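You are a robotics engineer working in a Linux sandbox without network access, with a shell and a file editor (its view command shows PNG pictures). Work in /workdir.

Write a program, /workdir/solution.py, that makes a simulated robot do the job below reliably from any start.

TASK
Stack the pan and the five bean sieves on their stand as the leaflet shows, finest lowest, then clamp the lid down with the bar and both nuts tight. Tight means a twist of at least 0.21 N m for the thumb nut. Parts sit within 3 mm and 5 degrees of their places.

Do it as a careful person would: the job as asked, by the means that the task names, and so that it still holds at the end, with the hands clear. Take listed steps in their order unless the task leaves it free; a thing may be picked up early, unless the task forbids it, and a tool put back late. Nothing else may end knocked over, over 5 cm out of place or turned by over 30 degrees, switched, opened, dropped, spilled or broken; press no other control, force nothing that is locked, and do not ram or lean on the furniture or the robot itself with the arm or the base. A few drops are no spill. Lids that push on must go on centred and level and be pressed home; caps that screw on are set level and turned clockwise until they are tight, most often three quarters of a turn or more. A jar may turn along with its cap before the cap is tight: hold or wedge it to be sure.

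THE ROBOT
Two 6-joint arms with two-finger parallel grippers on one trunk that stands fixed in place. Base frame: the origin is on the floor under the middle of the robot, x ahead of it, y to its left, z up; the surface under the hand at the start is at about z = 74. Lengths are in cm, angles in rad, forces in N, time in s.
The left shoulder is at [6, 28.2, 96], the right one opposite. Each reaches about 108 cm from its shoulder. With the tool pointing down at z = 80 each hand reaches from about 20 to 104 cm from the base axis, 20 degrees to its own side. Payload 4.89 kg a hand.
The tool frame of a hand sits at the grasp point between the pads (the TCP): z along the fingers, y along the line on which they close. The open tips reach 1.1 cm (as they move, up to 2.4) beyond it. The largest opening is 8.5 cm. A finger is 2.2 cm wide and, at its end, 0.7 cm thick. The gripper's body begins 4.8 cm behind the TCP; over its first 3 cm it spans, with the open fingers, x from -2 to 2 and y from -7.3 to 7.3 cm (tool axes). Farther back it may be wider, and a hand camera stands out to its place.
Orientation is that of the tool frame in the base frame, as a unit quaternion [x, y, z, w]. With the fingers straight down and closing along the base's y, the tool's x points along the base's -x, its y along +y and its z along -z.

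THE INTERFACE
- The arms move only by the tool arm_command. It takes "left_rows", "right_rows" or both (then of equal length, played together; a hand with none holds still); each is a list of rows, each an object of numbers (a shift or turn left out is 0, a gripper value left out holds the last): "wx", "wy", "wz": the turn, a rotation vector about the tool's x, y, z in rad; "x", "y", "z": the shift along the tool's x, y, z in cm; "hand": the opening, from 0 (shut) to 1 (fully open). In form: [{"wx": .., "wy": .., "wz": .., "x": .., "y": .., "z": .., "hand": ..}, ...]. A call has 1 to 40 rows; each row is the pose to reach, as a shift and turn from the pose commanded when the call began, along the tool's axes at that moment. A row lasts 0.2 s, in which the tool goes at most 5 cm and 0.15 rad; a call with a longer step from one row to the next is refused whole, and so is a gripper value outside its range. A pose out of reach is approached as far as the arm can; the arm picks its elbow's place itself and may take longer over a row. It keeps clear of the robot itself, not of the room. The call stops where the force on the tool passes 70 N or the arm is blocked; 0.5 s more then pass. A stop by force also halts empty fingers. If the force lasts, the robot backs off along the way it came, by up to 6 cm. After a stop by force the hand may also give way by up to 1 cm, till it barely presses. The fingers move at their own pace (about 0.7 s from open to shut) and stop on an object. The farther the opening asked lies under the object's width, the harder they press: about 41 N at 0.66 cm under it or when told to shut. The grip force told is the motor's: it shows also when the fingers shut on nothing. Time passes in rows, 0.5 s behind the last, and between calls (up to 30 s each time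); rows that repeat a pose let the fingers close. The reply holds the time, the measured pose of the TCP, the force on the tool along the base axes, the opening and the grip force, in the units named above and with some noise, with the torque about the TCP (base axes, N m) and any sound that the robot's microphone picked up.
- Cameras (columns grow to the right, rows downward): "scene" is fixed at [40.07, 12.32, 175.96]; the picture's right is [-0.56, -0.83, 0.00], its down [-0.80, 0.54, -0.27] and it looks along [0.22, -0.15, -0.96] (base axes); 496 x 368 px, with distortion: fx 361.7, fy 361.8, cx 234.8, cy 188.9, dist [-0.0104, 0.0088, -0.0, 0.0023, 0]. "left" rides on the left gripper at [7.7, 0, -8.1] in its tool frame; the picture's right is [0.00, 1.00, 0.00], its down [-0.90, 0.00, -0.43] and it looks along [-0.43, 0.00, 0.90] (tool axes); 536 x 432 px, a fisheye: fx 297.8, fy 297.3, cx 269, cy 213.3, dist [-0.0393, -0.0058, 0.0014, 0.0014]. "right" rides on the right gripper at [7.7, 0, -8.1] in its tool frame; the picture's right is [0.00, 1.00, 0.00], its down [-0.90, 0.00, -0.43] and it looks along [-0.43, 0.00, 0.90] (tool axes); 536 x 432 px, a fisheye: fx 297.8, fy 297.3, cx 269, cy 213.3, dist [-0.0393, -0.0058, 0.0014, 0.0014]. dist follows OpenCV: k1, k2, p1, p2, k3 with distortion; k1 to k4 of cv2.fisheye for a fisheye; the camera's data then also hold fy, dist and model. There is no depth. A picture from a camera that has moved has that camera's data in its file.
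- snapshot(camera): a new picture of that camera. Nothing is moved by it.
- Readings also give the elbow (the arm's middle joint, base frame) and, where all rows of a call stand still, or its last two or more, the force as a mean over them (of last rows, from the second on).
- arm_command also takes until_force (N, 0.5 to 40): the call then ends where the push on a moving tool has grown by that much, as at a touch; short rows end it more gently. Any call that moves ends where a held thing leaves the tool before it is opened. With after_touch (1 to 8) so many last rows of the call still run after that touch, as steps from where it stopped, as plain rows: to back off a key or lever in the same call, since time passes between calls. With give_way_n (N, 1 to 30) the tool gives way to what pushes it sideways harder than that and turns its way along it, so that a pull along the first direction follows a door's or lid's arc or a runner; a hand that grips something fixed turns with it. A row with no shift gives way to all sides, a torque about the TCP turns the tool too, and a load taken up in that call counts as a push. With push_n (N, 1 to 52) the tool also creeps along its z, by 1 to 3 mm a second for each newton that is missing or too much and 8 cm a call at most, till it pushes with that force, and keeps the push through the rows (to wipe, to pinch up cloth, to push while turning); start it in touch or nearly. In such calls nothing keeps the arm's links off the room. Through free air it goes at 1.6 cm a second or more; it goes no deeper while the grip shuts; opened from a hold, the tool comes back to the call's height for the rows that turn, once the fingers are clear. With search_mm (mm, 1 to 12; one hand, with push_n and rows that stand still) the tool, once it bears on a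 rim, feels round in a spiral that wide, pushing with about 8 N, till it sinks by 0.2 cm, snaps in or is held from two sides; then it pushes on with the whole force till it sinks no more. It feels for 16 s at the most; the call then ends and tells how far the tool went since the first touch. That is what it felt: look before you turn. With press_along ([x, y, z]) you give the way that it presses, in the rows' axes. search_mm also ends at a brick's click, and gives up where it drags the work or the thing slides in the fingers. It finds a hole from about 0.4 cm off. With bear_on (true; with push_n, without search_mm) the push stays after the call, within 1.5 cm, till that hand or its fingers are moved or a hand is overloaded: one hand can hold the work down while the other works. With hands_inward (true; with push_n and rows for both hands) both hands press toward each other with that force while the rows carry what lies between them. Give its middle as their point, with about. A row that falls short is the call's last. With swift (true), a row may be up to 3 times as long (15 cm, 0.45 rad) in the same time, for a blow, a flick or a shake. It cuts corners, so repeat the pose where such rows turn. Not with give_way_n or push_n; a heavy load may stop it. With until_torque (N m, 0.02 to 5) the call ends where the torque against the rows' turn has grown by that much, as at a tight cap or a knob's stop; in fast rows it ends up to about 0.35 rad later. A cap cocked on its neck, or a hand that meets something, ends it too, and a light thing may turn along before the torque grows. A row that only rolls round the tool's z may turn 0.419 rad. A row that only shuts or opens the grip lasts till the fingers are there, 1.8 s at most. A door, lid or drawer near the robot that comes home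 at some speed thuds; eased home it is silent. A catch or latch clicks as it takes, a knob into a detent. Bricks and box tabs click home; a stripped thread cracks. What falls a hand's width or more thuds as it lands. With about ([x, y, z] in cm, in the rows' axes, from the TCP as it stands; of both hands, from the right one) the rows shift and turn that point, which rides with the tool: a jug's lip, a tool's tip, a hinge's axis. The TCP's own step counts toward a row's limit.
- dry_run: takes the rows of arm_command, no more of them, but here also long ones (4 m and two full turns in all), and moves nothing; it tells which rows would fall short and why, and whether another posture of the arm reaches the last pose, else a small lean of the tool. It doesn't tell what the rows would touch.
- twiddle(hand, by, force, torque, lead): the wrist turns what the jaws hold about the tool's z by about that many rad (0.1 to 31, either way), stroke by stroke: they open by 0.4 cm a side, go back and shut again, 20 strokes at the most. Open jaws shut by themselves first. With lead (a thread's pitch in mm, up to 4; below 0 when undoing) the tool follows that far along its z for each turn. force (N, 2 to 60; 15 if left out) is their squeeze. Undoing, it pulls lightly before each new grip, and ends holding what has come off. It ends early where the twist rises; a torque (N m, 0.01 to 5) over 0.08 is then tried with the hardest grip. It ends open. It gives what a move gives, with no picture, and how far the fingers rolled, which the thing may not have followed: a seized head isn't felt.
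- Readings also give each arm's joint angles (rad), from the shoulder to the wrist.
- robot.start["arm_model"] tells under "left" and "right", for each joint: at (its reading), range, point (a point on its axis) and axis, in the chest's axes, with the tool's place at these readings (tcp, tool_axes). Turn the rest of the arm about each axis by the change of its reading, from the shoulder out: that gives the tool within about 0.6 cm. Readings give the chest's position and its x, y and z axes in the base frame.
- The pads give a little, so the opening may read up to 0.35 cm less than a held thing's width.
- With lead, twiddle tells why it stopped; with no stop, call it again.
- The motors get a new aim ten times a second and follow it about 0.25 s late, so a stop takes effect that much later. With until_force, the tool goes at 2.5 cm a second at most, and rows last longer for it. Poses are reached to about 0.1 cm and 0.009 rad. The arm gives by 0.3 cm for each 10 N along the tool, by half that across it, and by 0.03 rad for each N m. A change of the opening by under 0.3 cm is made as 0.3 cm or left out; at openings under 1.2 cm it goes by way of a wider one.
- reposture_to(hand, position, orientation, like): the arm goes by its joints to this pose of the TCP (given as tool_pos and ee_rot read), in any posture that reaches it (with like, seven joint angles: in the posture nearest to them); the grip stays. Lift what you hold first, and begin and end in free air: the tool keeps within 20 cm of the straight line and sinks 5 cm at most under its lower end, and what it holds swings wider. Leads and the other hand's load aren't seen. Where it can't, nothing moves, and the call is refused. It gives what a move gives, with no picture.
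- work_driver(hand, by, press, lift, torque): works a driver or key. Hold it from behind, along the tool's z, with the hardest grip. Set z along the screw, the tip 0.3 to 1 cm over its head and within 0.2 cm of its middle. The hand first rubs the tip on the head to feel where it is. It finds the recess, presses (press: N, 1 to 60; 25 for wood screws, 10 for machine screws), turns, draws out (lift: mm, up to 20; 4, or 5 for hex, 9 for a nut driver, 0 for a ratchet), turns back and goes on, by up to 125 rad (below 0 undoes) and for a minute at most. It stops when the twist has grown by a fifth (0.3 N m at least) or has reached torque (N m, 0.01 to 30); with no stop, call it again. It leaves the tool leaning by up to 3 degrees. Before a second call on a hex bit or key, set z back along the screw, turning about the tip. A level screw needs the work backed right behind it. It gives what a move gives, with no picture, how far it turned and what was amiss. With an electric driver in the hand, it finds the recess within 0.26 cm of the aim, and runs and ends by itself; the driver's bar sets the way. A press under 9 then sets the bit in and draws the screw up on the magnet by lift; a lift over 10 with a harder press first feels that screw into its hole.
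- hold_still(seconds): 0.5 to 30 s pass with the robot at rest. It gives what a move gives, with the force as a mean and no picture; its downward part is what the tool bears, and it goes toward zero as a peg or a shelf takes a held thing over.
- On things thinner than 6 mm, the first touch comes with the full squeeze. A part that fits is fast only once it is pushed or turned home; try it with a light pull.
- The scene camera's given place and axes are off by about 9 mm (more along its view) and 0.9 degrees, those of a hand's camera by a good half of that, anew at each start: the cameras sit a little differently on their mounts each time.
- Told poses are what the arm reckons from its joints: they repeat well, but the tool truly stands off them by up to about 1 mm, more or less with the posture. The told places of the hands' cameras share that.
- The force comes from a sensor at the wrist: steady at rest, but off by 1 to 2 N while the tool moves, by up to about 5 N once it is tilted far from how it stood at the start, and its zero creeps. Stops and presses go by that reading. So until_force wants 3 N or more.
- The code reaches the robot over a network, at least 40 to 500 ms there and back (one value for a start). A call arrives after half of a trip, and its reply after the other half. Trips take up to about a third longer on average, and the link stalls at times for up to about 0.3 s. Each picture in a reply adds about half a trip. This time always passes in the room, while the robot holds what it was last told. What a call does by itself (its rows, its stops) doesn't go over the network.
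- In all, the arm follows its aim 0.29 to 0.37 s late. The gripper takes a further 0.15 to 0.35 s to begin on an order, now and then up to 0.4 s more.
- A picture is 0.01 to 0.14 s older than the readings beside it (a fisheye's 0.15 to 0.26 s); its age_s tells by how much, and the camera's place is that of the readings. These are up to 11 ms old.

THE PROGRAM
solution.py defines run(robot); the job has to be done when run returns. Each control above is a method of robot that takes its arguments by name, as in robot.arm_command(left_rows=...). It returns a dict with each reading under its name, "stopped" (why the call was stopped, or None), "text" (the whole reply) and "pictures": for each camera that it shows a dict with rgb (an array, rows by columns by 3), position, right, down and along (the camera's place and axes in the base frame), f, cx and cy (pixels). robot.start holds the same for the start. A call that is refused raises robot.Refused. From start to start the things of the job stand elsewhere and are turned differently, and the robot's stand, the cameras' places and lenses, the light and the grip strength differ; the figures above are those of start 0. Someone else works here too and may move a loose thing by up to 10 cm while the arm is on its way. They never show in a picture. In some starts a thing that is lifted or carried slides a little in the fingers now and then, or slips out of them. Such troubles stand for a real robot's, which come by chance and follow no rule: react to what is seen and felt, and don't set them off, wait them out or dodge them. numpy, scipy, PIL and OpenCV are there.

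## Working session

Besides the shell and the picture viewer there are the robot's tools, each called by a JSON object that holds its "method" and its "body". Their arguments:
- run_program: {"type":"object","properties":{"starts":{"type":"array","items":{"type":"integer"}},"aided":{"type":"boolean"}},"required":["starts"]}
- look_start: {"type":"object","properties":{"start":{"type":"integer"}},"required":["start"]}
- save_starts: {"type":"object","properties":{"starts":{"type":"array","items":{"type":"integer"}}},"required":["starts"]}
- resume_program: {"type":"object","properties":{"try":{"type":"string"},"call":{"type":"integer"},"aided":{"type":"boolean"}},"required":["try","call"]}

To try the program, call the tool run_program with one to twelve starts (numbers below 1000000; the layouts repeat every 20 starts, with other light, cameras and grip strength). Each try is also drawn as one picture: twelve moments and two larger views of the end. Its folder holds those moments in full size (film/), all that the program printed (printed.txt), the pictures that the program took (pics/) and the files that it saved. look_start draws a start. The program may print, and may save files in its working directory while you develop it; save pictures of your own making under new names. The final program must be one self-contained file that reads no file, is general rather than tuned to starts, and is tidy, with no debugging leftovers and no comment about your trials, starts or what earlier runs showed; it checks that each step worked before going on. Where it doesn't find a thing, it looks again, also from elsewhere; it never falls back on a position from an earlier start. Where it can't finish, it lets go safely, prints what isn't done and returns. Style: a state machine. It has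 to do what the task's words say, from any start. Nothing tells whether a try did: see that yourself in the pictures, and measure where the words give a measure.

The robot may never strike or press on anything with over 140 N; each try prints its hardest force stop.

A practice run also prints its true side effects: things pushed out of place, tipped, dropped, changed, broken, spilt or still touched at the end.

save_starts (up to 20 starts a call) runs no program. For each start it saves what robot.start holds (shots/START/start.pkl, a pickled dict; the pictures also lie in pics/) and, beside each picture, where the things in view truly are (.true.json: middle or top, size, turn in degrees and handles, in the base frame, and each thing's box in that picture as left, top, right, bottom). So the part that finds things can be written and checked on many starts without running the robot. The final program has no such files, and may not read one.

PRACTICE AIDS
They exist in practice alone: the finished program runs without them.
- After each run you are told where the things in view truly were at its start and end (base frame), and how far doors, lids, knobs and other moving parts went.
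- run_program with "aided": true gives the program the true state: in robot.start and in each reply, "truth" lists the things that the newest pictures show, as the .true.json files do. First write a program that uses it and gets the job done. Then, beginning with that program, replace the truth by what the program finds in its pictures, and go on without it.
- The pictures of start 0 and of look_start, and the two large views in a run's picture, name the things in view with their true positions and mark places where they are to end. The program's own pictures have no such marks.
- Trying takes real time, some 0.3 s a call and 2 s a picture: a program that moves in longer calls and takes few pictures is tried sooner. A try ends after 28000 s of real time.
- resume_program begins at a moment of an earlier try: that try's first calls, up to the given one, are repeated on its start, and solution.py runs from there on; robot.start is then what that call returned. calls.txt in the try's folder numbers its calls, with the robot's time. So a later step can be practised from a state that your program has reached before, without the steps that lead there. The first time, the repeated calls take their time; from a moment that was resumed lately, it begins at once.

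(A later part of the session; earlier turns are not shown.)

{"method": "run_program", "body": {"starts": [60,61,62,63,64,65,66,67]}}

```text
start 60: the program ran to its end; ended at 687 s after 324 calls; force stops 0; side effects: none; picture: runs/021_start60/film.png
truly, at the start (base frame, cm): sieve stand middle [69.0, -9.0, 85.1], turned -94.0 degrees; silver catch pan middle [68.4, -28.5, 75.8], turned -66.0 degrees; blue sieve middle [71.1, 17.8, 75.8], turned -76.0 degrees; green sieve middle [67.2, -45.9, 75.8], turned 7.0 degrees; yellow sieve middle [85.7, 20.9, 75.8], turned 83.0 degrees; orange sieve middle [83.5, 1.5, 75.8], turned -90.0 degrees; red sieve middle [54.9, 14.6, 75.8], turned 119.0 degrees; sieve lid middle [83.5, -14.5, 75.7], turned 90.0 degrees; black clamp bar middle [57.6, -13.5, 74.6], turned -89.0 degrees; thumb nut middle [53.2, 0.8, 74.8], turned -151.0 degrees; thumb nut middle [41.5, -21.6, 74.8], turned 88.0 degrees; cork stopper middle [65.5, 30.0, 75.1], turned 90.0 degrees; cork stopper middle [72.3, 30.0, 75.1], turned 90.0 degrees; cork stopper middle [79.1, 30.0, 75.1], turned 90.0 degrees; cork stopper middle [65.5, 36.8, 75.1], turned 90.0 degrees; cork stopper middle [72.3, 36.8, 75.1], turned 90.0 degrees
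truly, at the end (base frame, cm): sieve stand middle [69.0, -9.0, 85.1], turned -94.0 degrees; silver catch pan middle [69.0, -8.9, 77.8], turned -39.0 degrees; blue sieve middle [69.0, -8.9, 80.6], turned -109.0 degrees; green sieve middle [69.0, -8.8, 83.4], turned 65.0 degrees; yellow sieve middle [69.0, -8.9, 86.2], turned 49.0 degrees; orange sieve middle [68.9, -8.8, 89.0], turned -66.0 degrees; red sieve middle [69.0, -8.9, 91.8], turned 100.0 degrees; sieve lid middle [69.0, -8.9, 94.5], turned 101.0 degrees; black clamp bar middle [69.0, -9.0, 94.6], turned -94.0 degrees; thumb nut middle [69.5, -1.4, 96.0], turned 144.0 degrees; thumb nut middle [68.5, -16.6, 95.9], turned -56.0 degrees; cork stopper middle [65.5, 36.8, 75.1], turned 90.0 degrees; cork stopper middle [65.5, 30.0, 75.1], turned 90.0 degrees
ght t 513.5 call 278
      stroke 5.60 8.19 [ 68.53 -16.48] [-0.3  0.2  0.4] [-2.   3.3  0.3] 0.0 2.97
      stroke 5.60 13.79 [ 68.38 -16.58] [-0.3  0.7  0.3] [-6.3 -3.2  1.1] 0.03 2.88
      stroke 5.60 19.39 [ 68.52 -16.5 ] [-0.2  0.7  0. ] [5.7 3.9 2.5] 0.0 2.91
      stroke 5.60 24.99 [ 68.53 -16.51] [-0.1  1.2  0.8] [0.2 0.8 0.4] 0.01 3.0
      stroke 5.60 30.59 [ 68.46 -16.56] [-1.   1.  -0.1] [-3.8 -0.9  0.6] 0.0 2.97
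      stroke 5.41 36.00 [ 68.45 -16.57] [-0.1  0.9  0.4] [-0.7  0.5  0.5] 0.01 2.88
== tighten second nut right t 569.6 call 290
      twist aim 0.36 rise 0.36 roll -1.40 twist 0.03 zero -0.01 0 [1.5 5.2 0.8] 2.97
      twist aim 0.36 rise 0.33 roll 0.00 twist 0.09 zero -0.01 0 [-0.2  1.5  0.5] 2.91
   [295 t=602.1 stopped in row 32 (right hand): the torque grew by the amount asked; the commanded pose is]
      twist aim 0.36 rise 0.27 roll 1.13 twist -0.06 zero -0.01 1 [-0.8  1.5  0.6] 2.91
   [296 t=606.1 stopped in row 12 (right hand): the torque grew by the amount asked; the commanded pose is]
      twist aim 0.36 rise 0.42 roll 1.46 twist -0.10 zero -0.01 2 [-1.   0.4  1.5] 2.91
      seated second nut (0.01 0.01 0.04 t 0.0 0.0 y -0.0) 0.7894736842105263
      twist aim 0.36 rise 0.33 roll -1.40 twist 0.20 zero -0.01 0 [0.  0.8 0. ] 2.88
   [306 t=642.5 stopped in row 20 (right hand): the torque grew by the amount asked; the commanded pose is]
      twist aim 0.36 rise 0.16 roll -0.75 twist -0.26 zero -0.01 1 [-0.7  0.4  0.6] 2.88
      twist aim 0.36 rise 0.62 roll 0.63 twist 0.13 zero -0.01 1 [-0.2  0.1  0.1] 2.97
   [308 t=654.7 stopped in row 8 (right hand): the torque grew by the amount asked; the commanded pose is ]
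      twist aim 0.36 rise 0.23 roll 0.79 twist -0.19 zero -0.01 2 [-0.5  0.5  0.5] 2.91
      seated first nut (-0.03 0.01 0.05 t -0.0 0.0 y -0.0) 0.9342105263157895
   [317 t=673.7 stopped in row 6 (right hand): the torque grew by the amount asked; the commanded pose is ]
      twist aim 0.36 rise 0.49 roll -2.71 twist -0.07 zero 0.00 1 [-0.3  0.9  0.8] 2.91
   [318 t=675.3 stopped in row 5 (right hand): the torque grew by the amount asked; the commanded pose is ]
      twist aim 0.36 rise 0.43 roll -2.71 twist -0.08 zero 0.00 2 [-0.1  1.  -0.1] 2.91
      seated second nut (-0.09 0.03 0.03 t -0.2 0.2 y 0.0) 0.868421052631579
== finish second nut right t 679.6 call 322
Done: pan, sieves and lid are stacked, and the bar is clamped with both nuts tight.
robot time 686.9 calls 324 real 1524 wall 04:58:20 cpu 28.3

start 61: the program ran to its end; ended at 802 s after 318 calls; force stops 0; side effects: none; picture: runs/021_start61/film.png
truly, at the start (base frame, cm): sieve stand middle [68.4, -10.4, 85.1], turned -91.0 degrees; silver catch pan middle [52.2, -31.2, 75.8], turned -18.0 degrees; blue sieve middle [60.8, 19.4, 75.8], turned -103.0 degrees; green sieve middle [70.6, -33.2, 75.8], turned -25.0 degrees; yellow sieve middle [80.0, 18.8, 75.8], turned 168.0 degrees; orange sieve middle [82.2, 1.4, 75.8], turned -91.0 degrees; red sieve middle [54.8, 5.0, 75.8], turned -88.0 degrees; sieve lid middle [82.3, -13.9, 75.7], turned 90.0 degrees; black clamp bar middle [58.0, -12.0, 74.6], turned -90.0 degrees; thumb nut middle [46.2, -13.4, 74.8], turned 32.0 degrees; thumb nut middle [86.2, -31.8, 74.8], turned 175.0 degrees; cork stopper middle [65.5, 30.0, 75.1], turned 90.0 degrees; cork stopper middle [72.3, 30.0, 75.1], turned 90.0 degrees;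 cork stopper middle [65.5, 36.8, 75.1], turned 90.0 degrees; cork stopper middle [72.3, 36.8, 75.1], turned 90.0 degrees; cork stopper middle [79.1, 30.0, 75.1], turned 90.0 degrees
truly, at the end (base frame, cm): sieve stand middle [68.4, -10.4, 85.1], turned -91.0 degrees; silver catch pan middle [68.4, -10.4, 77.8], turned 11.0 degrees; blue sieve middle [68.4, -10.4, 80.6], turned -119.0 degrees; green sieve middle [68.4, -10.4, 83.4], turned 4.0 degrees; yellow sieve middle [68.3, -10.4, 86.2], turned 135.0 degrees; orange sieve middle [68.4, -10.4, 89.0], turned -62.0 degrees; red sieve middle [68.4, -10.4, 91.8], turned -106.0 degrees; sieve lid middle [68.4, -10.5, 94.5], turned 88.0 degrees; black clamp bar middle [68.5, -10.4, 94.6], turned -91.0 degrees; thumb nut middle [68.5, -2.8, 96.0], turned 7.0 degrees; thumb nut middle [68.2, -18.0, 95.9], turned 51.0 degrees; cork stopper middle [65.5, 36.8, 75.1], turned 90.0 degrees; cork stopper middle [65.5, 30.0, 75.1], turned 90.0 degrees
89
      stroke 5.60 25.00 [ 68.13 -17.9 ] [-0.9  0.3 -0.2] [-1.8  1.2  2.2] 0.02 2.96
      stroke 5.60 30.60 [ 68.15 -17.9 ] [-1.3  0.1  0. ] [-0.5  0.2  2.8] 0.03 3.0
      stroke 5.40 36.00 [ 68.15 -17.9 ] [-1.2  0.1 -0.3] [-1.4  0.2 -0.7] 0.02 2.92
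== tighten second nut right t 649.2 call 281
      twist aim 0.36 rise 0.36 roll -1.40 twist 0.03 zero 0.00 0 [2.3 1.7 0.1] 3.0
      twist aim 0.36 rise 0.33 roll 0.01 twist 0.07 zero 0.00 0 [-1.3  0.2  0.6] 2.92
   [286 t=684.3 stopped in row 38 (right hand): the torque grew by the amount asked; the commanded pose is]
      twist aim 0.36 rise 0.29 roll 1.37 twist -0.17 zero 0.00 1 [-0.9 -0.5  0.2] 2.92
      twist aim 0.36 rise 0.53 roll 2.76 twist 0.21 zero 0.00 1 [ 1.4 -2.6 -0.4] 2.96
   [290 t=704.7 stopped in row 10 (right hand): the torque grew by the amount asked; the commanded pose is]
      twist aim 0.33 rise 0.34 roll -2.55 twist -0.07 zero -0.01 2 [-0.7 -0.2 -0.3] 2.92
      seated second nut (0.02 -0.01 0.06 t -0.4 -0.1 y -0.0) 0.8026315789473685
      twist aim 0.36 rise 0.35 roll -1.40 twist 0.21 zero 0.01 0 [-1.6  0.3 -0.6] 2.92
   [299 t=732.6 stopped in row 15 (right hand): the torque grew by the amount asked; the commanded pose is]
      twist aim 0.36 rise 0.15 roll -0.95 twist -0.19 zero 0.01 1 [-1.1  0.4 -0.6] 2.92
      twist aim 0.36 rise 0.55 roll 0.44 twist 0.05 zero 0.01 1 [-1.6  0.3 -0.2] 2.92
   [301 t=745.1 stopped in row 6 (right hand): the torque grew by the amount asked; the commanded pose is ]
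      twist aim 0.36 rise 0.31 roll 0.55 twist -0.15 zero 0.01 2 [-1.   0.5 -0.8] 2.92
      seated first nut (0.01 0.02 0.09 t -0.1 -0.1 y -0.0) 0.881578947368421
      twist aim 0.36 rise 0.44 roll -1.41 twist 0.22 zero -0.01 0 [-0.4  0.1 -0.9] 2.96
   [311 t=778.8 stopped in row 15 (right hand): the torque grew by the amount asked; the commanded pose is]
      twist aim 0.36 rise 0.14 roll -0.97 twist -0.11 zero -0.01 1 [-0.9 -0.3 -0.6] 2.92
      twist aim 0.36 rise 0.47 roll 0.42 twist 0.11 zero -0.01 1 [-0.8  0.4 -0.2] 2.96
   [313 t=792.2 stopped in row 9 (right hand): the torque grew by the amount asked; the commanded pose is ]
      twist aim 0.36 rise 0.25 roll 0.62 twist -0.02 zero -0.01 2 [-2.   0.1 -0.7] 2.92
      seated second nut (0.02 0.05 0.07 t 0.3 0.2 y -0.0) 0.8289473684210527
== finish second nut right t 797.4 call 317
Done: pan, sieves and lid are stacked, and the bar is clamped with both nuts tight.
robot time 801.5 calls 318 real 1845 wall 05:03:11 cpu 31.4

start 62: the program ran to its end; ended at 747 s after 321 calls; force stops 0; side effects: none; picture: runs/021_start62/film.png
truly, at the start (base frame, cm): sieve stand middle [62.3, -2.7, 85.1], turned -90.0 degrees; silver catch pan middle [74.5, -22.9, 75.8], turned -91.0 degrees; blue sieve middle [63.4, 20.8, 75.8], turned -84.0 degrees; green sieve middle [79.3, -41.0, 75.8], turned -41.0 degrees; yellow sieve middle [79.7, 23.8, 75.8], turned -84.0 degrees; orange sieve middle [77.7, 10.2, 75.8], turned -95.0 degrees; red sieve middle [39.5, 10.5, 75.8], turned -35.0 degrees; sieve lid middle [77.4, -6.6, 75.7], turned 100.0 degrees; black clamp bar middle [43.3, -17.0, 74.6], turned -117.0 degrees; thumb nut middle [59.1, -22.0, 74.8], turned -109.0 degrees; thumb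 nut middle [52.2, -29.5, 74.8], turned -76.0 degrees; cork stopper middle [67.3, 35.0, 75.1], turned 90.0 degrees; cork stopper middle [74.1, 35.0, 75.1], turned 90.0 degrees; cork stopper middle [60.5, 35.0, 75.1], turned 90.0 degrees; cork stopper middle [67.3, 41.8, 75.1], turned 90.0 degrees; cork stopper middle [74.1, 41.8, 75.1], turned 90.0 degrees
truly, at the end (base frame, cm): sieve stand middle [62.3, -2.8, 85.1], turned -90.0 degrees; silver catch pan middle [62.2, -2.7, 77.8], turned -61.0 degrees; blue sieve middle [62.2, -2.7, 80.6], turned -116.0 degrees; green sieve middle [62.3, -2.7, 83.4], turned 4.0 degrees; yellow sieve middle [62.2, -2.7, 86.2], turned -115.0 degrees; orange sieve middle [62.2, -2.8, 89.0], turned -138.0 degrees; red sieve middle [62.3, -2.8, 91.8], turned -38.0 degrees; sieve lid middle [62.3, -2.8, 94.5], turned 100.0 degrees; black clamp bar middle [62.2, -2.7, 94.6], turned -90.0 degrees; thumb nut middle [62.3, 4.8, 96.0], turned -162.0 degrees; thumb nut middle [62.2, -10.4, 95.9], turned 179.0 degrees; cork stopper middle [60.5, 41.8, 75.1], turned 90.0 degrees; cork stopper middle [60.5, 35.0, 75.1], turned 90.0 degrees; cork stopper middle [67.3, 41.8, 75.1], turned 90.0 degrees; cork stopper middle [67.3, 35.0, 75.1], turned 90.0 degrees
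ght t 570.4 call 276
      stroke 5.60 8.20 [ 62.22 -10.4 ] [ 1.5 -0.5  0.1] [-0.5 -1.3  0.9] 0.03 3.0
      stroke 5.60 13.80 [ 62.2 -10.4] [ 0.8 -1.   0.2] [ 0.3 -1.   0.8] 0.06 2.92
      stroke 5.60 19.40 [ 62.22 -10.37] [-0.3 -0.8 -0.1] [ 0.4  0.3 -0.2] 0.05 2.95
      stroke 5.60 25.00 [ 62.18 -10.51] [ 0.3 -0.5  0.9] [-1.5 -6.1  1.1] 0.03 3.0
      stroke 5.60 30.60 [ 62.23 -10.42] [ 0.8 -1.   0.8] [3.  2.9 0.7] 0.04 2.92
      stroke 5.40 36.00 [ 62.22 -10.39] [ 0.  -0.7  0.3] [-0.3  0.2  0.5] 0.03 2.95
== tighten second nut right t 628.7 call 288
      twist aim 0.36 rise 0.40 roll -1.40 twist 0.03 zero 0.02 0 [ 1.1 -0.1  0. ] 2.92
      twist aim 0.36 rise 0.33 roll -0.01 twist 0.13 zero 0.02 0 [3.7 0.6 0.9] 2.92
   [293 t=661.3 stopped in row 28 (right hand): the torque grew by the amount asked; the commanded pose is]
      twist aim 0.36 rise 0.23 roll 0.96 twist -0.03 zero 0.02 1 [-1.3  0.3  0.5] 2.88
   [294 t=664.8 stopped in row 8 (right hand): the torque grew by the amount asked; the commanded pose is ]
      twist aim 0.36 rise 0.39 roll 1.12 twist -0.01 zero 0.02 2 [ 0.4 -0.2  0.7] 2.88
      seated second nut (0.16 0.17 0.06 t 0.2 -0.1 y -0.0) 0.8026315789473685
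      twist aim 0.36 rise 0.35 roll -1.40 twist 0.20 zero 0.02 0 [ 2.  -3.   0.4] 2.95
   [304 t=700.1 stopped in row 16 (right hand): the torque grew by the amount asked; the commanded pose is]
      twist aim 0.36 rise 0.16 roll -0.88 twist -0.22 zero 0.02 1 [ 0.  -1.2  0.5] 2.95
      twist aim 0.36 rise 0.58 roll 0.49 twist 0.51 zero 0.02 1 [-0.5  1.5  0.2] 2.92
   [306 t=711.9 stopped in row 4 (right hand): the torque grew by the amount asked; the commanded pose is ]
      twist aim 0.36 rise 0.05 roll 0.51 twist -0.14 zero 0.02 2 [ 1.  -0.2  0.6] 2.92
      seated first nut (0.15 0.12 0.06 t -0.1 -0.0 y -0.0) 0.8552631578947368
   [315 t=733.6 stopped in row 11 (right hand): the torque grew by the amount asked; the commanded pose is]
      twist aim 0.36 rise 0.43 roll -2.52 twist -0.17 zero 0.02 1 [-0.1 -1.9  0.7] 2.92
   [316 t=735.4 stopped in row 5 (right hand): the torque grew by the amount asked; the commanded pose is ]
      twist aim 0.36 rise 0.53 roll -2.49 twist -0.09 zero 0.02 2 [ 0.5 -0.8  0.6] 2.92
      seated second nut (0.08 0.15 0.07 t 0.1 0.2 y -0.0) 0.9210526315789473
== finish second nut right t 740.5 call 320
Done: pan, sieves and lid are stacked, and the bar is clamped with both nuts tight.
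robot time 746.7 calls 321 real 1646 wall 04:59:50 cpu 31.1

start 63: the program ran to its end; ended at 668 s after 325 calls; force stops 0; side effects: none; picture: runs/021_start63/film.png
truly, at the start (base frame, cm): sieve stand middle [64.8, -6.4, 85.1], turned -88.0 degrees; silver catch pan middle [77.5, -23.5, 75.8], turned 90.0 degrees; blue sieve middle [63.2, 24.9, 75.8], turned -155.0 degrees; green sieve middle [60.3, -39.4, 75.8], turned -105.0 degrees; yellow sieve middle [77.5, 20.0, 75.8], turned -90.0 degrees; orange sieve middle [78.5, 6.5, 75.8], turned -90.0 degrees; red sieve middle [58.7, 10.9, 75.8], turned -89.0 degrees; sieve lid middle [78.5, -9.5, 75.7], turned 90.0 degrees; black clamp bar middle [47.8, -5.6, 74.6], turned -53.0 degrees; thumb nut middle [59.6, -21.5, 74.8], turned -17.0 degrees; thumb nut middle [64.6, -28.6, 74.8], turned -173.0 degrees; cork stopper middle [67.3, 35.0, 75.1], turned 90.0 degrees; cork stopper middle [74.1, 35.0, 75.1], turned 90.0 degrees; cork stopper middle [60.5, 35.0, 75.1], turned 90.0 degrees; cork stopper middle [67.3, 41.8, 75.1], turned 90.0 degrees; cork stopper middle [74.1, 41.8, 75.1], turned 90.0 degrees
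truly, at the end (base frame, cm): sieve stand middle [64.8, -6.4, 85.1], turned -88.0 degrees; silver catch pan middle [64.7, -6.4, 77.8], turned 106.0 degrees; blue sieve middle [64.8, -6.4, 80.6], turned 180.0 degrees; green sieve middle [64.8, -6.4, 83.4], turned -58.0 degrees; yellow sieve middle [64.8, -6.5, 86.2], turned -117.0 degrees; orange sieve middle [64.8, -6.5, 89.0], turned -73.0 degrees; red sieve middle [64.7, -6.5, 91.8], turned -102.0 degrees; sieve lid middle [64.8, -6.5, 94.5], turned 94.0 degrees; black clamp bar middle [64.8, -6.5, 94.6], turned -88.0 degrees; thumb nut middle [64.5, 1.2, 96.0], turned -31.0 degrees; thumb nut middle [65.0, -14.0, 95.9], turned 66.0 degrees; cork stopper middle [60.5, 41.8, 75.1], turned 90.0 degrees; cork stopper middle [60.5, 35.0, 75.1], turned 90.0 degrees; cork stopper middle [67.3, 41.8, 75.1], turned 90.0 degrees; cork stopper middle [67.3, 35.0, 75.1], turned 90.0 degrees
 0.02 3.0
      stroke 5.60 13.80 [ 64.9  -14.07] [-1.1  0.4 -0.1] [-5.5 -3.1  0.4] 0.02 2.92
      stroke 5.60 19.40 [ 64.91 -14.08] [-0.7  0.   0.4] [-0.3 -0.3 -0.2] 0.02 2.95
      stroke 5.60 25.00 [ 64.93 -14.01] [-0.7 -0.1 -0.1] [-0.1  2.8 -0.7] 0.01 3.0
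      stroke 5.60 30.60 [ 64.93 -14.01] [-0.9  0.  -0.3] [-0.7  0.  -0.4] 0.01 2.92
      stroke 5.40 36.00 [ 64.92 -13.99] [-1.2 -0.2 -0.5] [-1.5  0.3 -0.2] 0.02 2.95
== tighten second nut right t 540.3 call 291
      twist aim 0.36 rise 0.37 roll -1.40 twist 0.01 zero 0.00 0 [-0.8 -0.5  0.1] 2.92
      twist aim 0.36 rise 0.35 roll 0.00 twist 0.14 zero 0.00 0 [ 3.2 -0.7 -0.5] 2.88
   [296 t=571.5 stopped in row 25 (right hand): the torque grew by the amount asked; the commanded pose is]
      twist aim 0.36 rise 0.22 roll 0.81 twist -0.20 zero 0.00 1 [-1.   0.3 -0.3] 2.92
      twist aim 0.36 rise 0.56 roll 2.19 twist 0.25 zero 0.00 1 [-2.2  0.   0.2] 3.0
   [298 t=586.0 stopped in row 12 (right hand): the torque grew by the amount asked; the commanded pose is]
      twist aim 0.36 rise 0.11 roll 2.49 twist -0.23 zero 0.00 2 [-1.4  0.2 -0.4] 2.92
      seated second nut (-0.13 -0.05 0.04 t 0.3 -0.4 y 0.0) 0.7105263157894737
      twist aim 0.36 rise 0.37 roll -1.40 twist 0.22 zero 0.00 0 [-1.7 -2.9  0.2] 2.95
   [308 t=624.8 stopped in row 29 (right hand): the torque grew by the amount asked; the commanded pose is]
      twist aim 0.36 rise 0.14 roll -0.40 twist -0.15 zero 0.00 1 [ 0.8 -0.5  0.1] 2.88
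   [309 t=630.3 stopped in row 21 (right hand): the torque grew by the amount asked; the commanded pose is]
      twist aim 0.36 rise 0.51 roll 0.24 twist -0.25 zero 0.00 2 [-1.2 -0.4 -0.6] 2.92
      seated first nut (-0.16 -0.10 0.05 t -0.3 0.1 y 0.0) 0.881578947368421
   [318 t=647.3 stopped in row 5 (right hand): the torque grew by the amount asked; the commanded pose is ]
      twist aim 0.36 rise 0.39 roll -2.74 twist -0.19 zero 0.01 1 [-1.2  0.6 -0.6] 2.92
      twist aim 0.36 rise 0.55 roll -1.35 twist 0.18 zero 0.01 1 [-0.4  0.3  0. ] 3.0
   [320 t=660.4 stopped in row 10 (right hand): the torque grew by the amount asked; the commanded pose is]
      twist aim 0.36 rise 0.18 roll -1.14 twist -0.20 zero 0.01 2 [-0.4 -0.4 -0.5] 2.92
      seated second nut (-0.20 0.00 0.22 t -1.4 0.2 y 0.0) 0.7368421052631579
== finish second nut right t 664.5 call 324
Done: pan, sieves and lid are stacked, and the bar is clamped with both nuts tight.
robot time 667.9 calls 325 real 1634 wall 05:00:14 cpu 29.3

start 64: the program ran to its end; ended at 747 s after 364 calls; force stops 0; side effects: none; picture: runs/021_start64/film.png
truly, at the start (base frame, cm): sieve stand middle [63.4, -0.5, 85.1], turned -97.0 degrees; silver catch pan middle [70.4, -24.1, 75.8], turned 98.0 degrees; blue sieve middle [63.9, 23.8, 75.8], turned -80.0 degrees; green sieve middle [73.4, -41.4, 75.8], turned 24.0 degrees; yellow sieve middle [77.3, 24.1, 75.8], turned 177.0 degrees; orange sieve middle [78.5, 6.5, 75.8], turned -90.0 degrees; red sieve middle [38.2, 11.2, 75.8], turned -153.0 degrees; sieve lid middle [78.5, -9.5, 75.7], turned 90.0 degrees; black clamp bar middle [42.5, -10.3, 74.6], turned 90.0 degrees; thumb nut middle [53.9, -31.0, 74.8], turned 43.0 degrees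; thumb nut middle [60.3, -20.6, 74.8], turned 111.0 degrees; cork stopper middle [60.5, 35.0, 75.1], turned 90.0 degrees; cork stopper middle [67.3, 35.0, 75.1], turned 90.0 degrees; cork stopper middle [60.5, 41.8, 75.1], turned 90.0 degrees; cork stopper middle [67.3, 41.8, 75.1], turned 90.0 degrees; cork stopper middle [74.1, 35.0, 75.1], turned 90.0 degrees
truly, at the end (base frame, cm): sieve stand middle [63.4, -0.5, 85.1], turned -97.0 degrees; silver catch pan middle [63.4, -0.5, 77.8], turned 150.0 degrees; blue sieve middle [63.4, -0.5, 80.6], turned -119.0 degrees; green sieve middle [63.4, -0.5, 83.4], turned 63.0 degrees; yellow sieve middle [63.3, -0.5, 86.2], turned 139.0 degrees; orange sieve middle [63.3, -0.5, 89.0], turned -141.0 degrees; red sieve middle [63.3, -0.5, 91.8], turned -164.0 degrees; sieve lid middle [63.4, -0.5, 94.5], turned 98.0 degrees; black clamp bar middle [63.5, -0.6, 94.6], turned 83.0 degrees; thumb nut middle [62.5, -8.0, 95.9], turned -74.0 degrees; thumb nut middle [64.4, 7.0, 96.0], turned 67.0 degrees; cork stopper middle [60.5, 41.8, 75.1], turned 90.0 degrees; cork stopper middle [60.5, 35.0, 75.1], turned 90.0 degrees; cork stopper middle [67.3, 41.8, 75.1], turned 90.0 degrees; cork stopper middle [67.3, 35.0, 75.1], turned 90.0 degrees
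ight t 572.5 call 318
      stroke 5.60 8.20 [62.52 -8.07] [ 0.   0.  -0.2] [-3.3 -2.2  0.9] 0.02 2.91
      stroke 5.60 13.80 [62.5 -8. ] [ 0.2 -0.1  0.1] [-0.7  2.7 -0.1] 0.01 2.96
      stroke 5.60 19.40 [62.47 -8.1 ] [ 0.  -0.1  0. ] [-1.3 -4.2  0. ] 0.01 2.99
      stroke 5.60 25.00 [62.47 -8.1 ] [-0.5  0.1  0.2] [-0.5  0.1  0. ] -0.06 2.91
      stroke 5.60 30.60 [62.53 -8.06] [ 0.3 -0.5  0.6] [3.  1.1 0.4] 0.01 2.96
      stroke 5.40 36.00 [62.52 -8.01] [ 0.3 -0.1  0.2] [-0.4  1.9  0.2] 0.0 2.99
== tighten second nut right t 628.7 call 330
      twist aim 0.36 rise 0.37 roll -1.39 twist 0.02 zero -0.01 0 [-1.4 -5.2  0.3] 2.96
      twist aim 0.36 rise 0.34 roll -0.00 twist 0.15 zero -0.01 0 [-2.7 -2.5 -0.1] 2.96
   [335 t=658.5 stopped in row 22 (right hand): the torque grew by the amount asked; the commanded pose is]
      twist aim 0.36 rise 0.21 roll 0.69 twist -0.19 zero -0.01 1 [-0.9 -0.7  0.2] 2.96
   [336 t=668.8 stopped in row 36 (right hand): the torque grew by the amount asked; the commanded pose is]
      twist aim 0.36 rise 0.55 roll 1.93 twist -0.20 zero -0.01 2 [ 0.  -0.4 -0.1] 2.91
      seated second nut (-0.05 -0.04 0.08 t 0.2 -0.0 y 0.0) 0.7631578947368421
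      twist aim 0.36 rise 0.37 roll -1.41 twist 0.25 zero -0.01 0 [ 0.1 -0.1  0.3] 2.91
   [346 t=703.4 stopped in row 16 (right hand): the torque grew by the amount asked; the commanded pose is]
      twist aim 0.36 rise 0.11 roll -0.93 twist -0.24 zero -0.01 1 [0.3 0.7 0. ] 2.89
      twist aim 0.36 rise 0.60 roll 0.45 twist 0.28 zero -0.01 1 [-0.1 -0.4  0.2] 2.99
   [348 t=715.4 stopped in row 9 (right hand): the torque grew by the amount asked; the commanded pose is ]
      twist aim 0.36 rise 0.08 roll 0.66 twist -0.34 zero -0.01 2 [-0.2  0.1  0.1] 2.89
      seated first nut (-0.02 0.02 0.10 t 0.2 0.1 y -0.0) 0.9210526315789473
   [357 t=733.2 stopped in row 4 (right hand): the torque grew by the amount asked; the commanded pose is ]
      twist aim 0.36 rise 0.33 roll -2.80 twist -0.22 zero -0.01 1 [0.  0.3 0. ] 2.91
   [358 t=735.1 stopped in row 5 (right hand): the torque grew by the amount asked; the commanded pose is ]
      twist aim 0.36 rise 0.58 roll -2.74 twist -0.11 zero -0.01 2 [ 0.2 -0.2 -0.2] 2.96
      seated second nut (-0.05 -0.01 0.08 t 0.0 -0.1 y 0.0) 0.8157894736842105
== finish second nut right t 739.3 call 362
Done: pan, sieves and lid are stacked, and the bar is clamped with both nuts tight.
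robot time 746.7 calls 364 real 1725 wall 05:01:10 cpu 35.1

start 65: the program ran to its end; ended at 691 s after 343 calls; force stops 0; side effects: none; picture: runs/021_start65/film.png
truly, at the start (base frame, cm): sieve stand middle [69.5, -10.0, 85.1], turned -90.0 degrees; silver catch pan middle [79.4, -28.7, 75.8], turned 99.0 degrees; blue sieve middle [68.4, 18.5, 75.8], turned 90.0 degrees; green sieve middle [72.9, -46.4, 75.8], turned -156.0 degrees; yellow sieve middle [85.4, 20.7, 75.8], turned -10.0 degrees; orange sieve middle [83.5, 1.5, 75.8], turned -90.0 degrees; red sieve middle [61.0, 6.0, 75.8], turned -90.0 degrees; sieve lid middle [83.5, -14.5, 75.7], turned 90.0 degrees; black clamp bar middle [51.2, -8.6, 74.6], turned -147.0 degrees; thumb nut middle [54.9, -32.7, 74.8], turned -100.0 degrees; thumb nut middle [62.3, -27.5, 74.8], turned -24.0 degrees; cork stopper middle [65.5, 30.0, 75.1], turned 90.0 degrees; cork stopper middle [72.3, 30.0, 75.1], turned 90.0 degrees; cork stopper middle [65.5, 36.8, 75.1], turned 90.0 degrees; cork stopper middle [72.3, 36.8, 75.1], turned 90.0 degrees; cork stopper middle [79.1, 30.0, 75.1], turned 90.0 degrees
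truly, at the end (base frame, cm): sieve stand middle [69.5, -10.0, 85.1], turned -90.0 degrees; silver catch pan middle [69.5, -9.9, 77.8], turned 114.0 degrees; blue sieve middle [69.5, -9.9, 80.6], turned 59.0 degrees; green sieve middle [69.5, -9.9, 83.4], turned -83.0 degrees; yellow sieve middle [69.5, -10.0, 86.2], turned -39.0 degrees; orange sieve middle [69.5, -9.9, 89.0], turned -58.0 degrees; red sieve middle [69.4, -9.9, 91.8], turned -103.0 degrees; sieve lid middle [69.5, -9.9, 94.5], turned 105.0 degrees; black clamp bar middle [69.5, -10.0, 94.6], turned -90.0 degrees; thumb nut middle [69.5, -17.6, 95.9], turned 147.0 degrees; thumb nut middle [69.5, -2.4, 96.0], turned -70.0 degrees; cork stopper middle [65.5, 36.8, 75.1], turned 90.0 degrees; cork stopper middle [65.5, 30.0, 75.1], turned 90.0 degrees
econd nut right t 518.2 call 298
      stroke 5.60 8.20 [ 69.49 -17.56] [0.3 0.1 0.2] [0.1 0.7 0.4] 0.02 2.92
      stroke 5.60 13.80 [ 69.5  -17.56] [0.5 0.2 0.2] [0.7 0.  1. ] 0.01 2.99
      stroke 5.60 19.40 [ 69.51 -17.56] [ 0.4 -0.1  0.2] [0.7 0.1 0.4] 0.02 2.99
      stroke 5.60 25.00 [ 69.53 -17.64] [ 0.2 -0.1  0.3] [ 1.3 -3.5  0.9] 0.01 2.88
      stroke 5.60 30.60 [ 69.54 -17.63] [ 0.3 -0.1  0.2] [0.7 0.3 0.1] 0.02 2.95
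      stroke 5.40 36.00 [ 69.54 -17.54] [ 0.2 -0.4  0.2] [ 0.   3.1 -0.1] 0.03 2.99
== tighten second nut right t 571.9 call 310
      twist aim 0.36 rise 0.34 roll -1.40 twist 0.03 zero 0.00 0 [ 1.8 -3.4  0.7] 2.95
      twist aim 0.36 rise 0.33 roll 0.00 twist 0.15 zero 0.00 0 [-2.7 -1.7  0.2] 2.95
   [315 t=602.6 stopped in row 24 (right hand): the torque grew by the amount asked; the commanded pose is]
      twist aim 0.36 rise 0.21 roll 0.82 twist -0.06 zero 0.00 1 [ 0.8 -0.2  0. ] 2.95
   [316 t=609.6 stopped in row 23 (right hand): the torque grew by the amount asked; the commanded pose is]
      twist aim 0.36 rise 0.42 roll 1.57 twist -0.11 zero 0.00 2 [ 1.1 -0.5  0.3] 2.92
      seated second nut (0.03 -0.02 0.09 t 0.1 -0.0 y 0.0) 0.7763157894736842
      twist aim 0.36 rise 0.34 roll -1.40 twist 0.15 zero 0.02 0 [ 1.5 -2.8  0.9] 2.95
   [326 t=648.5 stopped in row 34 (right hand): the torque grew by the amount asked; the commanded pose is]
      twist aim 0.36 rise 0.21 roll -0.23 twist -0.28 zero 0.02 1 [ 0.8 -0.5  0.3] 2.88
      twist aim 0.36 rise 0.64 roll 1.16 twist 0.10 zero 0.02 1 [ 0.4 -3.3  0.4] 2.95
   [328 t=660.8 stopped in row 9 (right hand): the torque grew by the amount asked; the commanded pose is ]
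      twist aim 0.36 rise 0.26 roll 1.36 twist -0.18 zero 0.02 2 [-0.6 -0.4  0.5] 2.92
      seated first nut (0.02 -0.01 0.09 t 0.3 -0.0 y 0.0) 0.8552631578947368
   [337 t=680.0 stopped in row 8 (right hand): the torque grew by the amount asked; the commanded pose is ]
      twist aim 0.36 rise 0.46 roll -2.61 twist -0.09 zero 0.01 1 [ 0.6 -0.2  0.6] 2.92
   [338 t=681.4 stopped in row 5 (right hand): the torque grew by the amount asked; the commanded pose is ]
      twist aim 0.36 rise 0.45 roll -2.60 twist 0.06 zero 0.01 2 [0.4 0.2 0.1] 2.92
      seated second nut (-0.10 -0.02 0.10 t 0.0 -0.3 y 0.0) 0.9473684210526315
== finish second nut right t 685.5 call 342
Done: pan, sieves and lid are stacked, and the bar is clamped with both nuts tight.
robot time 691.1 calls 343 real 1588 wall 04:59:27 cpu 32.4

start 66: the program ran to its end; ended at 667 s after 318 calls; force stops 0; side effects: none; picture: runs/021_start66/film.png
truly, at the start (base frame, cm): sieve stand middle [69.5, -5.0, 85.1], turned -90.0 degrees; silver catch pan middle [83.1, -23.3, 75.8], turned 93.0 degrees; blue sieve middle [64.6, 25.0, 75.8], turned -90.0 degrees; green sieve middle [69.8, -31.2, 75.8], turned -172.0 degrees; yellow sieve middle [79.3, 23.1, 75.8], turned 174.0 degrees; orange sieve middle [83.1, 7.5, 75.8], turned -90.0 degrees; red sieve middle [63.9, 11.8, 75.8], turned -95.0 degrees; sieve lid middle [83.5, -9.5, 75.7], turned 90.0 degrees; black clamp bar middle [49.0, -2.9, 74.6], turned -13.0 degrees; thumb nut middle [59.6, -31.1, 74.8], turned 92.0 degrees; thumb nut middle [59.5, -38.9, 74.8], turned -150.0 degrees; cork stopper middle [65.5, 35.0, 75.1], turned 90.0 degrees; cork stopper middle [72.3, 35.0, 75.1], turned 90.0 degrees; cork stopper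 middle [65.5, 41.8, 75.1], turned 90.0 degrees; cork stopper middle [72.3, 41.8, 75.1], turned 90.0 degrees; sieve leaflet middle [99.9, -5.0, 87.3], turned -90.0 degrees
truly, at the end (base frame, cm): sieve stand middle [69.5, -5.0, 85.1], turned -90.0 degrees; silver catch pan middle [69.5, -5.0, 77.8], turned 124.0 degrees; blue sieve middle [69.5, -5.0, 80.6], turned -121.0 degrees; green sieve middle [69.5, -4.9, 83.4], turned -127.0 degrees; yellow sieve middle [69.5, -4.9, 86.2], turned 143.0 degrees; orange sieve middle [69.4, -4.9, 89.0], turned -75.0 degrees; red sieve middle [69.5, -4.9, 91.8], turned -110.0 degrees; sieve lid middle [69.5, -4.9, 94.5], turned 90.0 degrees; black clamp bar middle [69.4, -4.9, 94.7], turned 90.0 degrees; thumb nut middle [69.5, 2.6, 96.1], turned 7.0 degrees; thumb nut middle [69.5, -12.6, 96.1], turned 114.0 degrees; cork stopper middle [65.5, 41.8, 75.1], turned 90.0 degrees; cork stopper middle [65.5, 35.0, 75.1], turned 90.0 degrees
7.46] 3.0
== start_thread second nut right t 519.6 call 276
== run_down second nut right t 519.6 call 276
      stroke 5.60 8.20 [ 69.55 -12.6 ] [-0.4  0.2 -0.5] [-0.2  0.1 -0.3] 0.04 2.96
      stroke 5.60 13.80 [ 69.54 -12.58] [-0.1  0.2  0. ] [-0.4  1.   0.5] 0.03 2.92
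      stroke 5.60 19.40 [ 69.52 -12.52] [-0.2 -0.1  0.1] [-1.3  2.  -0.2] 0.03 3.0
      stroke 5.60 25.00 [ 69.46 -12.63] [-0.4  0.4 -0.5] [-2.6 -3.8 -0.3] 0.04 2.96
      stroke 5.60 30.60 [ 69.47 -12.64] [-0.3  0.2 -0.3] [ 0.  -0.2 -0.2] 0.01 2.92
      stroke 5.40 36.00 [ 69.47 -12.63] [ 0.1  0.  -0.3] [0.1 0.4 0.6] 0.03 2.92
== tighten second nut right t 575.8 call 288
   [291 t=585.1 stopped in row 10 (right hand): the torque grew by the amount asked; the commanded pose is]
      twist aim 0.36 rise 0.34 roll -2.56 twist -0.16 zero 0.00 1 [-0.2 -0.5  0.1] 2.92
      twist aim 0.36 rise 0.52 roll -1.17 twist 0.15 zero 0.00 1 [-0.5 -0.1 -0.2] 3.0
   [293 t=598.5 stopped in row 10 (right hand): the torque grew by the amount asked; the commanded pose is]
      twist aim 0.36 rise 0.21 roll -0.95 twist -0.15 zero 0.00 2 [ 0.2 -0.8  0. ] 2.92
      seated second nut (0.01 0.02 0.21 t -1.1 0.4 y 0.0) 0.8026315789473685
   [301 t=615.7 stopped in row 10 (right hand): the torque grew by the amount asked; the commanded pose is]
      twist aim 0.36 rise 0.32 roll -2.58 twist -0.19 zero 0.00 1 [-0.2  0.1 -0.3] 2.92
      twist aim 0.36 rise 0.55 roll -1.19 twist 0.16 zero 0.00 1 [-0.1  0.   0.2] 3.0
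   [303 t=629.1 stopped in row 10 (right hand): the torque grew by the amount asked; the commanded pose is]
      twist aim 0.36 rise 0.20 roll -0.95 twist -0.04 zero 0.00 2 [ 0.3 -0.3  0. ] 2.92
      seated first nut (0.03 0.05 0.13 t -0.6 0.3 y 0.0) 0.7763157894736842
   [311 t=646.5 stopped in row 11 (right hand): the torque grew by the amount asked; the commanded pose is]
      twist aim 0.36 rise 0.36 roll -2.52 twist -0.06 zero 0.00 1 [0.4 0.  0. ] 2.92
      twist aim 0.36 rise 0.42 roll -1.12 twist 0.13 zero 0.00 1 [ 2.5  1.  -0.3] 2.96
   [313 t=659.4 stopped in row 9 (right hand): the torque grew by the amount asked; the commanded pose is ]
      twist aim 0.36 rise 0.23 roll -0.92 twist -0.03 zero 0.00 2 [-0.5 -0.1  0.1] 2.92
      seated second nut (0.01 0.03 0.22 t -1.0 0.3 y 0.0) 0.8289473684210527
== finish second nut right t 663.8 call 317
Done: pan, sieves and lid are stacked, and the bar is clamped with both nuts tight.
robot time 667.3 calls 318 real 1448 wall 04:56:32 cpu 31.2

start 67: the program ran to its end; ended at 734 s after 317 calls; force stops 0; side effects: none; picture: runs/021_start67/film.png
truly, at the start (base frame, cm): sieve stand middle [58.1, -21.4, 85.1], turned -88.0 degrees; silver catch pan middle [69.2, -46.2, 75.8], turned 55.0 degrees; blue sieve middle [58.8, 3.6, 75.8], turned -99.0 degrees; green sieve middle [49.1, -56.5, 75.8], turned 90.0 degrees; yellow sieve middle [73.8, 9.1, 75.8], turned -97.0 degrees; orange sieve middle [72.3, -6.8, 75.8], turned -93.0 degrees; red sieve middle [34.2, -4.6, 75.8], turned -17.0 degrees; sieve lid middle [72.5, -22.4, 75.7], turned 84.0 degrees; black clamp bar middle [48.0, -22.0, 74.6], turned -90.0 degrees; thumb nut middle [47.6, -6.6, 74.8], turned 113.0 degrees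; thumb nut middle [45.5, -36.6, 74.8], turned 74.0 degrees; cork stopper middle [55.5, 20.0, 75.1], turned 90.0 degrees; cork stopper middle [62.3, 20.0, 75.1], turned 90.0 degrees; cork stopper middle [69.1, 20.0, 75.1], turned 90.0 degrees; cork stopper middle [55.5, 26.8, 75.1], turned 90.0 degrees; cork stopper middle [62.3, 26.8, 75.1], turned 90.0 degrees
truly, at the end (base frame, cm): sieve stand middle [58.1, -21.4, 85.1], turned -88.0 degrees; silver catch pan middle [58.1, -21.4, 77.8], turned 131.0 degrees; blue sieve middle [58.1, -21.3, 80.6], turned -127.0 degrees; green sieve middle [58.1, -21.3, 83.4], turned 166.0 degrees; yellow sieve middle [58.2, -21.4, 86.2], turned -36.0 degrees; orange sieve middle [58.2, -21.3, 89.0], turned -65.0 degrees; red sieve middle [58.1, -21.4, 91.8], turned -44.0 degrees; sieve lid middle [58.2, -21.4, 94.5], turned 71.0 degrees; black clamp bar middle [58.1, -21.4, 94.6], turned -88.0 degrees; thumb nut middle [57.9, -13.8, 96.0], turned 56.0 degrees; thumb nut middle [58.3, -29.0, 95.9], turned -56.0 degrees; oak display block middle [59.5, 50.2, 75.6], turned -90.0 degrees; cork stopper middle [55.5, 26.8, 75.1], turned 90.0 degrees; cork stopper middle [62.3, 26.8, 75.1], turned 90.0 degrees; clear hood middle [72.5, 52.0, 78.5], turned -90.0 degrees; cork stopper middle [55.5, 20.0, 75.1], turned 90.0 degrees
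2.99
      stroke 5.60 19.40 [ 58.37 -28.91] [-1.   0.1 -0.2] [-0.6 -0.2 -0.1] 0.01 2.99
      stroke 5.60 25.00 [ 58.41 -28.82] [-0.5  0.2  0. ] [0.9 3.8 0.4] 0.0 2.92
      stroke 5.60 30.60 [ 58.34 -28.87] [-0.6 -0.1 -0.5] [-3.5 -2.3  0. ] 0.0 2.95
      stroke 5.40 36.00 [ 58.34 -28.85] [-0.7  0.3  0.2] [-0.7  1.   0.3] 0.01 2.99
== tighten second nut right t 592.5 call 282
      twist aim 0.36 rise 0.37 roll -1.40 twist 0.01 zero -0.02 0 [-0.1  0.1 -0.1] 2.95
      twist aim 0.36 rise 0.35 roll 0.01 twist 0.10 zero -0.02 0 [0.  1.2 0.1] 2.95
   [287 t=624.5 stopped in row 22 (right hand): the torque grew by the amount asked; the commanded pose is]
      twist aim 0.36 rise 0.26 roll 0.73 twist -0.08 zero -0.02 1 [-2.  -0.2  0.2] 2.95
   [288 t=633.2 stopped in row 31 (right hand): the torque grew by the amount asked; the commanded pose is]
      twist aim 0.36 rise 0.44 roll 1.76 twist -0.13 zero -0.02 2 [-1.1  0.3  0.5] 2.92
      seated second nut (-0.03 -0.05 0.06 t -0.0 -0.1 y -0.0) 0.7894736842105263
      twist aim 0.36 rise 0.35 roll -1.41 twist 0.22 zero -0.03 0 [-0.9  0.   0.3] 2.92
   [298 t=670.9 stopped in row 15 (right hand): the torque grew by the amount asked; the commanded pose is]
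      twist aim 0.36 rise 0.14 roll -0.94 twist -0.19 zero -0.03 1 [-1.3 -0.3  0.8] 2.88
      twist aim 0.36 rise 0.55 roll 0.45 twist 0.15 zero -0.03 1 [-0.7 -0.4  0.2] 2.95
   [300 t=683.0 stopped in row 8 (right hand): the torque grew by the amount asked; the commanded pose is ]
      twist aim 0.36 rise 0.21 roll 0.62 twist -0.29 zero -0.03 2 [-0.1  0.1  0.1] 2.88
      seated first nut (0.00 0.02 0.11 t 0.2 0.2 y -0.0) 0.9210526315789473
      twist aim 0.36 rise 0.41 roll -1.40 twist 0.27 zero 0.00 0 [-0.6  0.1 -0.3] 2.88
   [310 t=712.8 stopped in row 5 (right hand): the torque grew by the amount asked; the commanded pose is ]
      twist aim 0.36 rise 0.09 roll -1.38 twist -0.18 zero 0.00 1 [-0.5  0.3 -0.2] 2.92
      twist aim 0.36 rise 0.54 roll 0.01 twist 0.15 zero 0.00 1 [-0.5 -0.6 -0.1] 2.99
   [312 t=726.2 stopped in row 9 (right hand): the torque grew by the amount asked; the commanded pose is ]
      twist aim 0.36 rise 0.21 roll 0.21 twist -0.24 zero 0.00 2 [-0.6  0.   0.2] 2.92
      seated second nut (0.02 -0.02 0.04 t -0.1 0.4 y 0.0) 0.8947368421052632
== finish second nut right t 730.8 call 316
Done: pan, sieves and lid are stacked, and the bar is clamped with both nuts tight.
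robot time 733.6 calls 317 real 1712 wall 05:01:31 cpu 30.9
```

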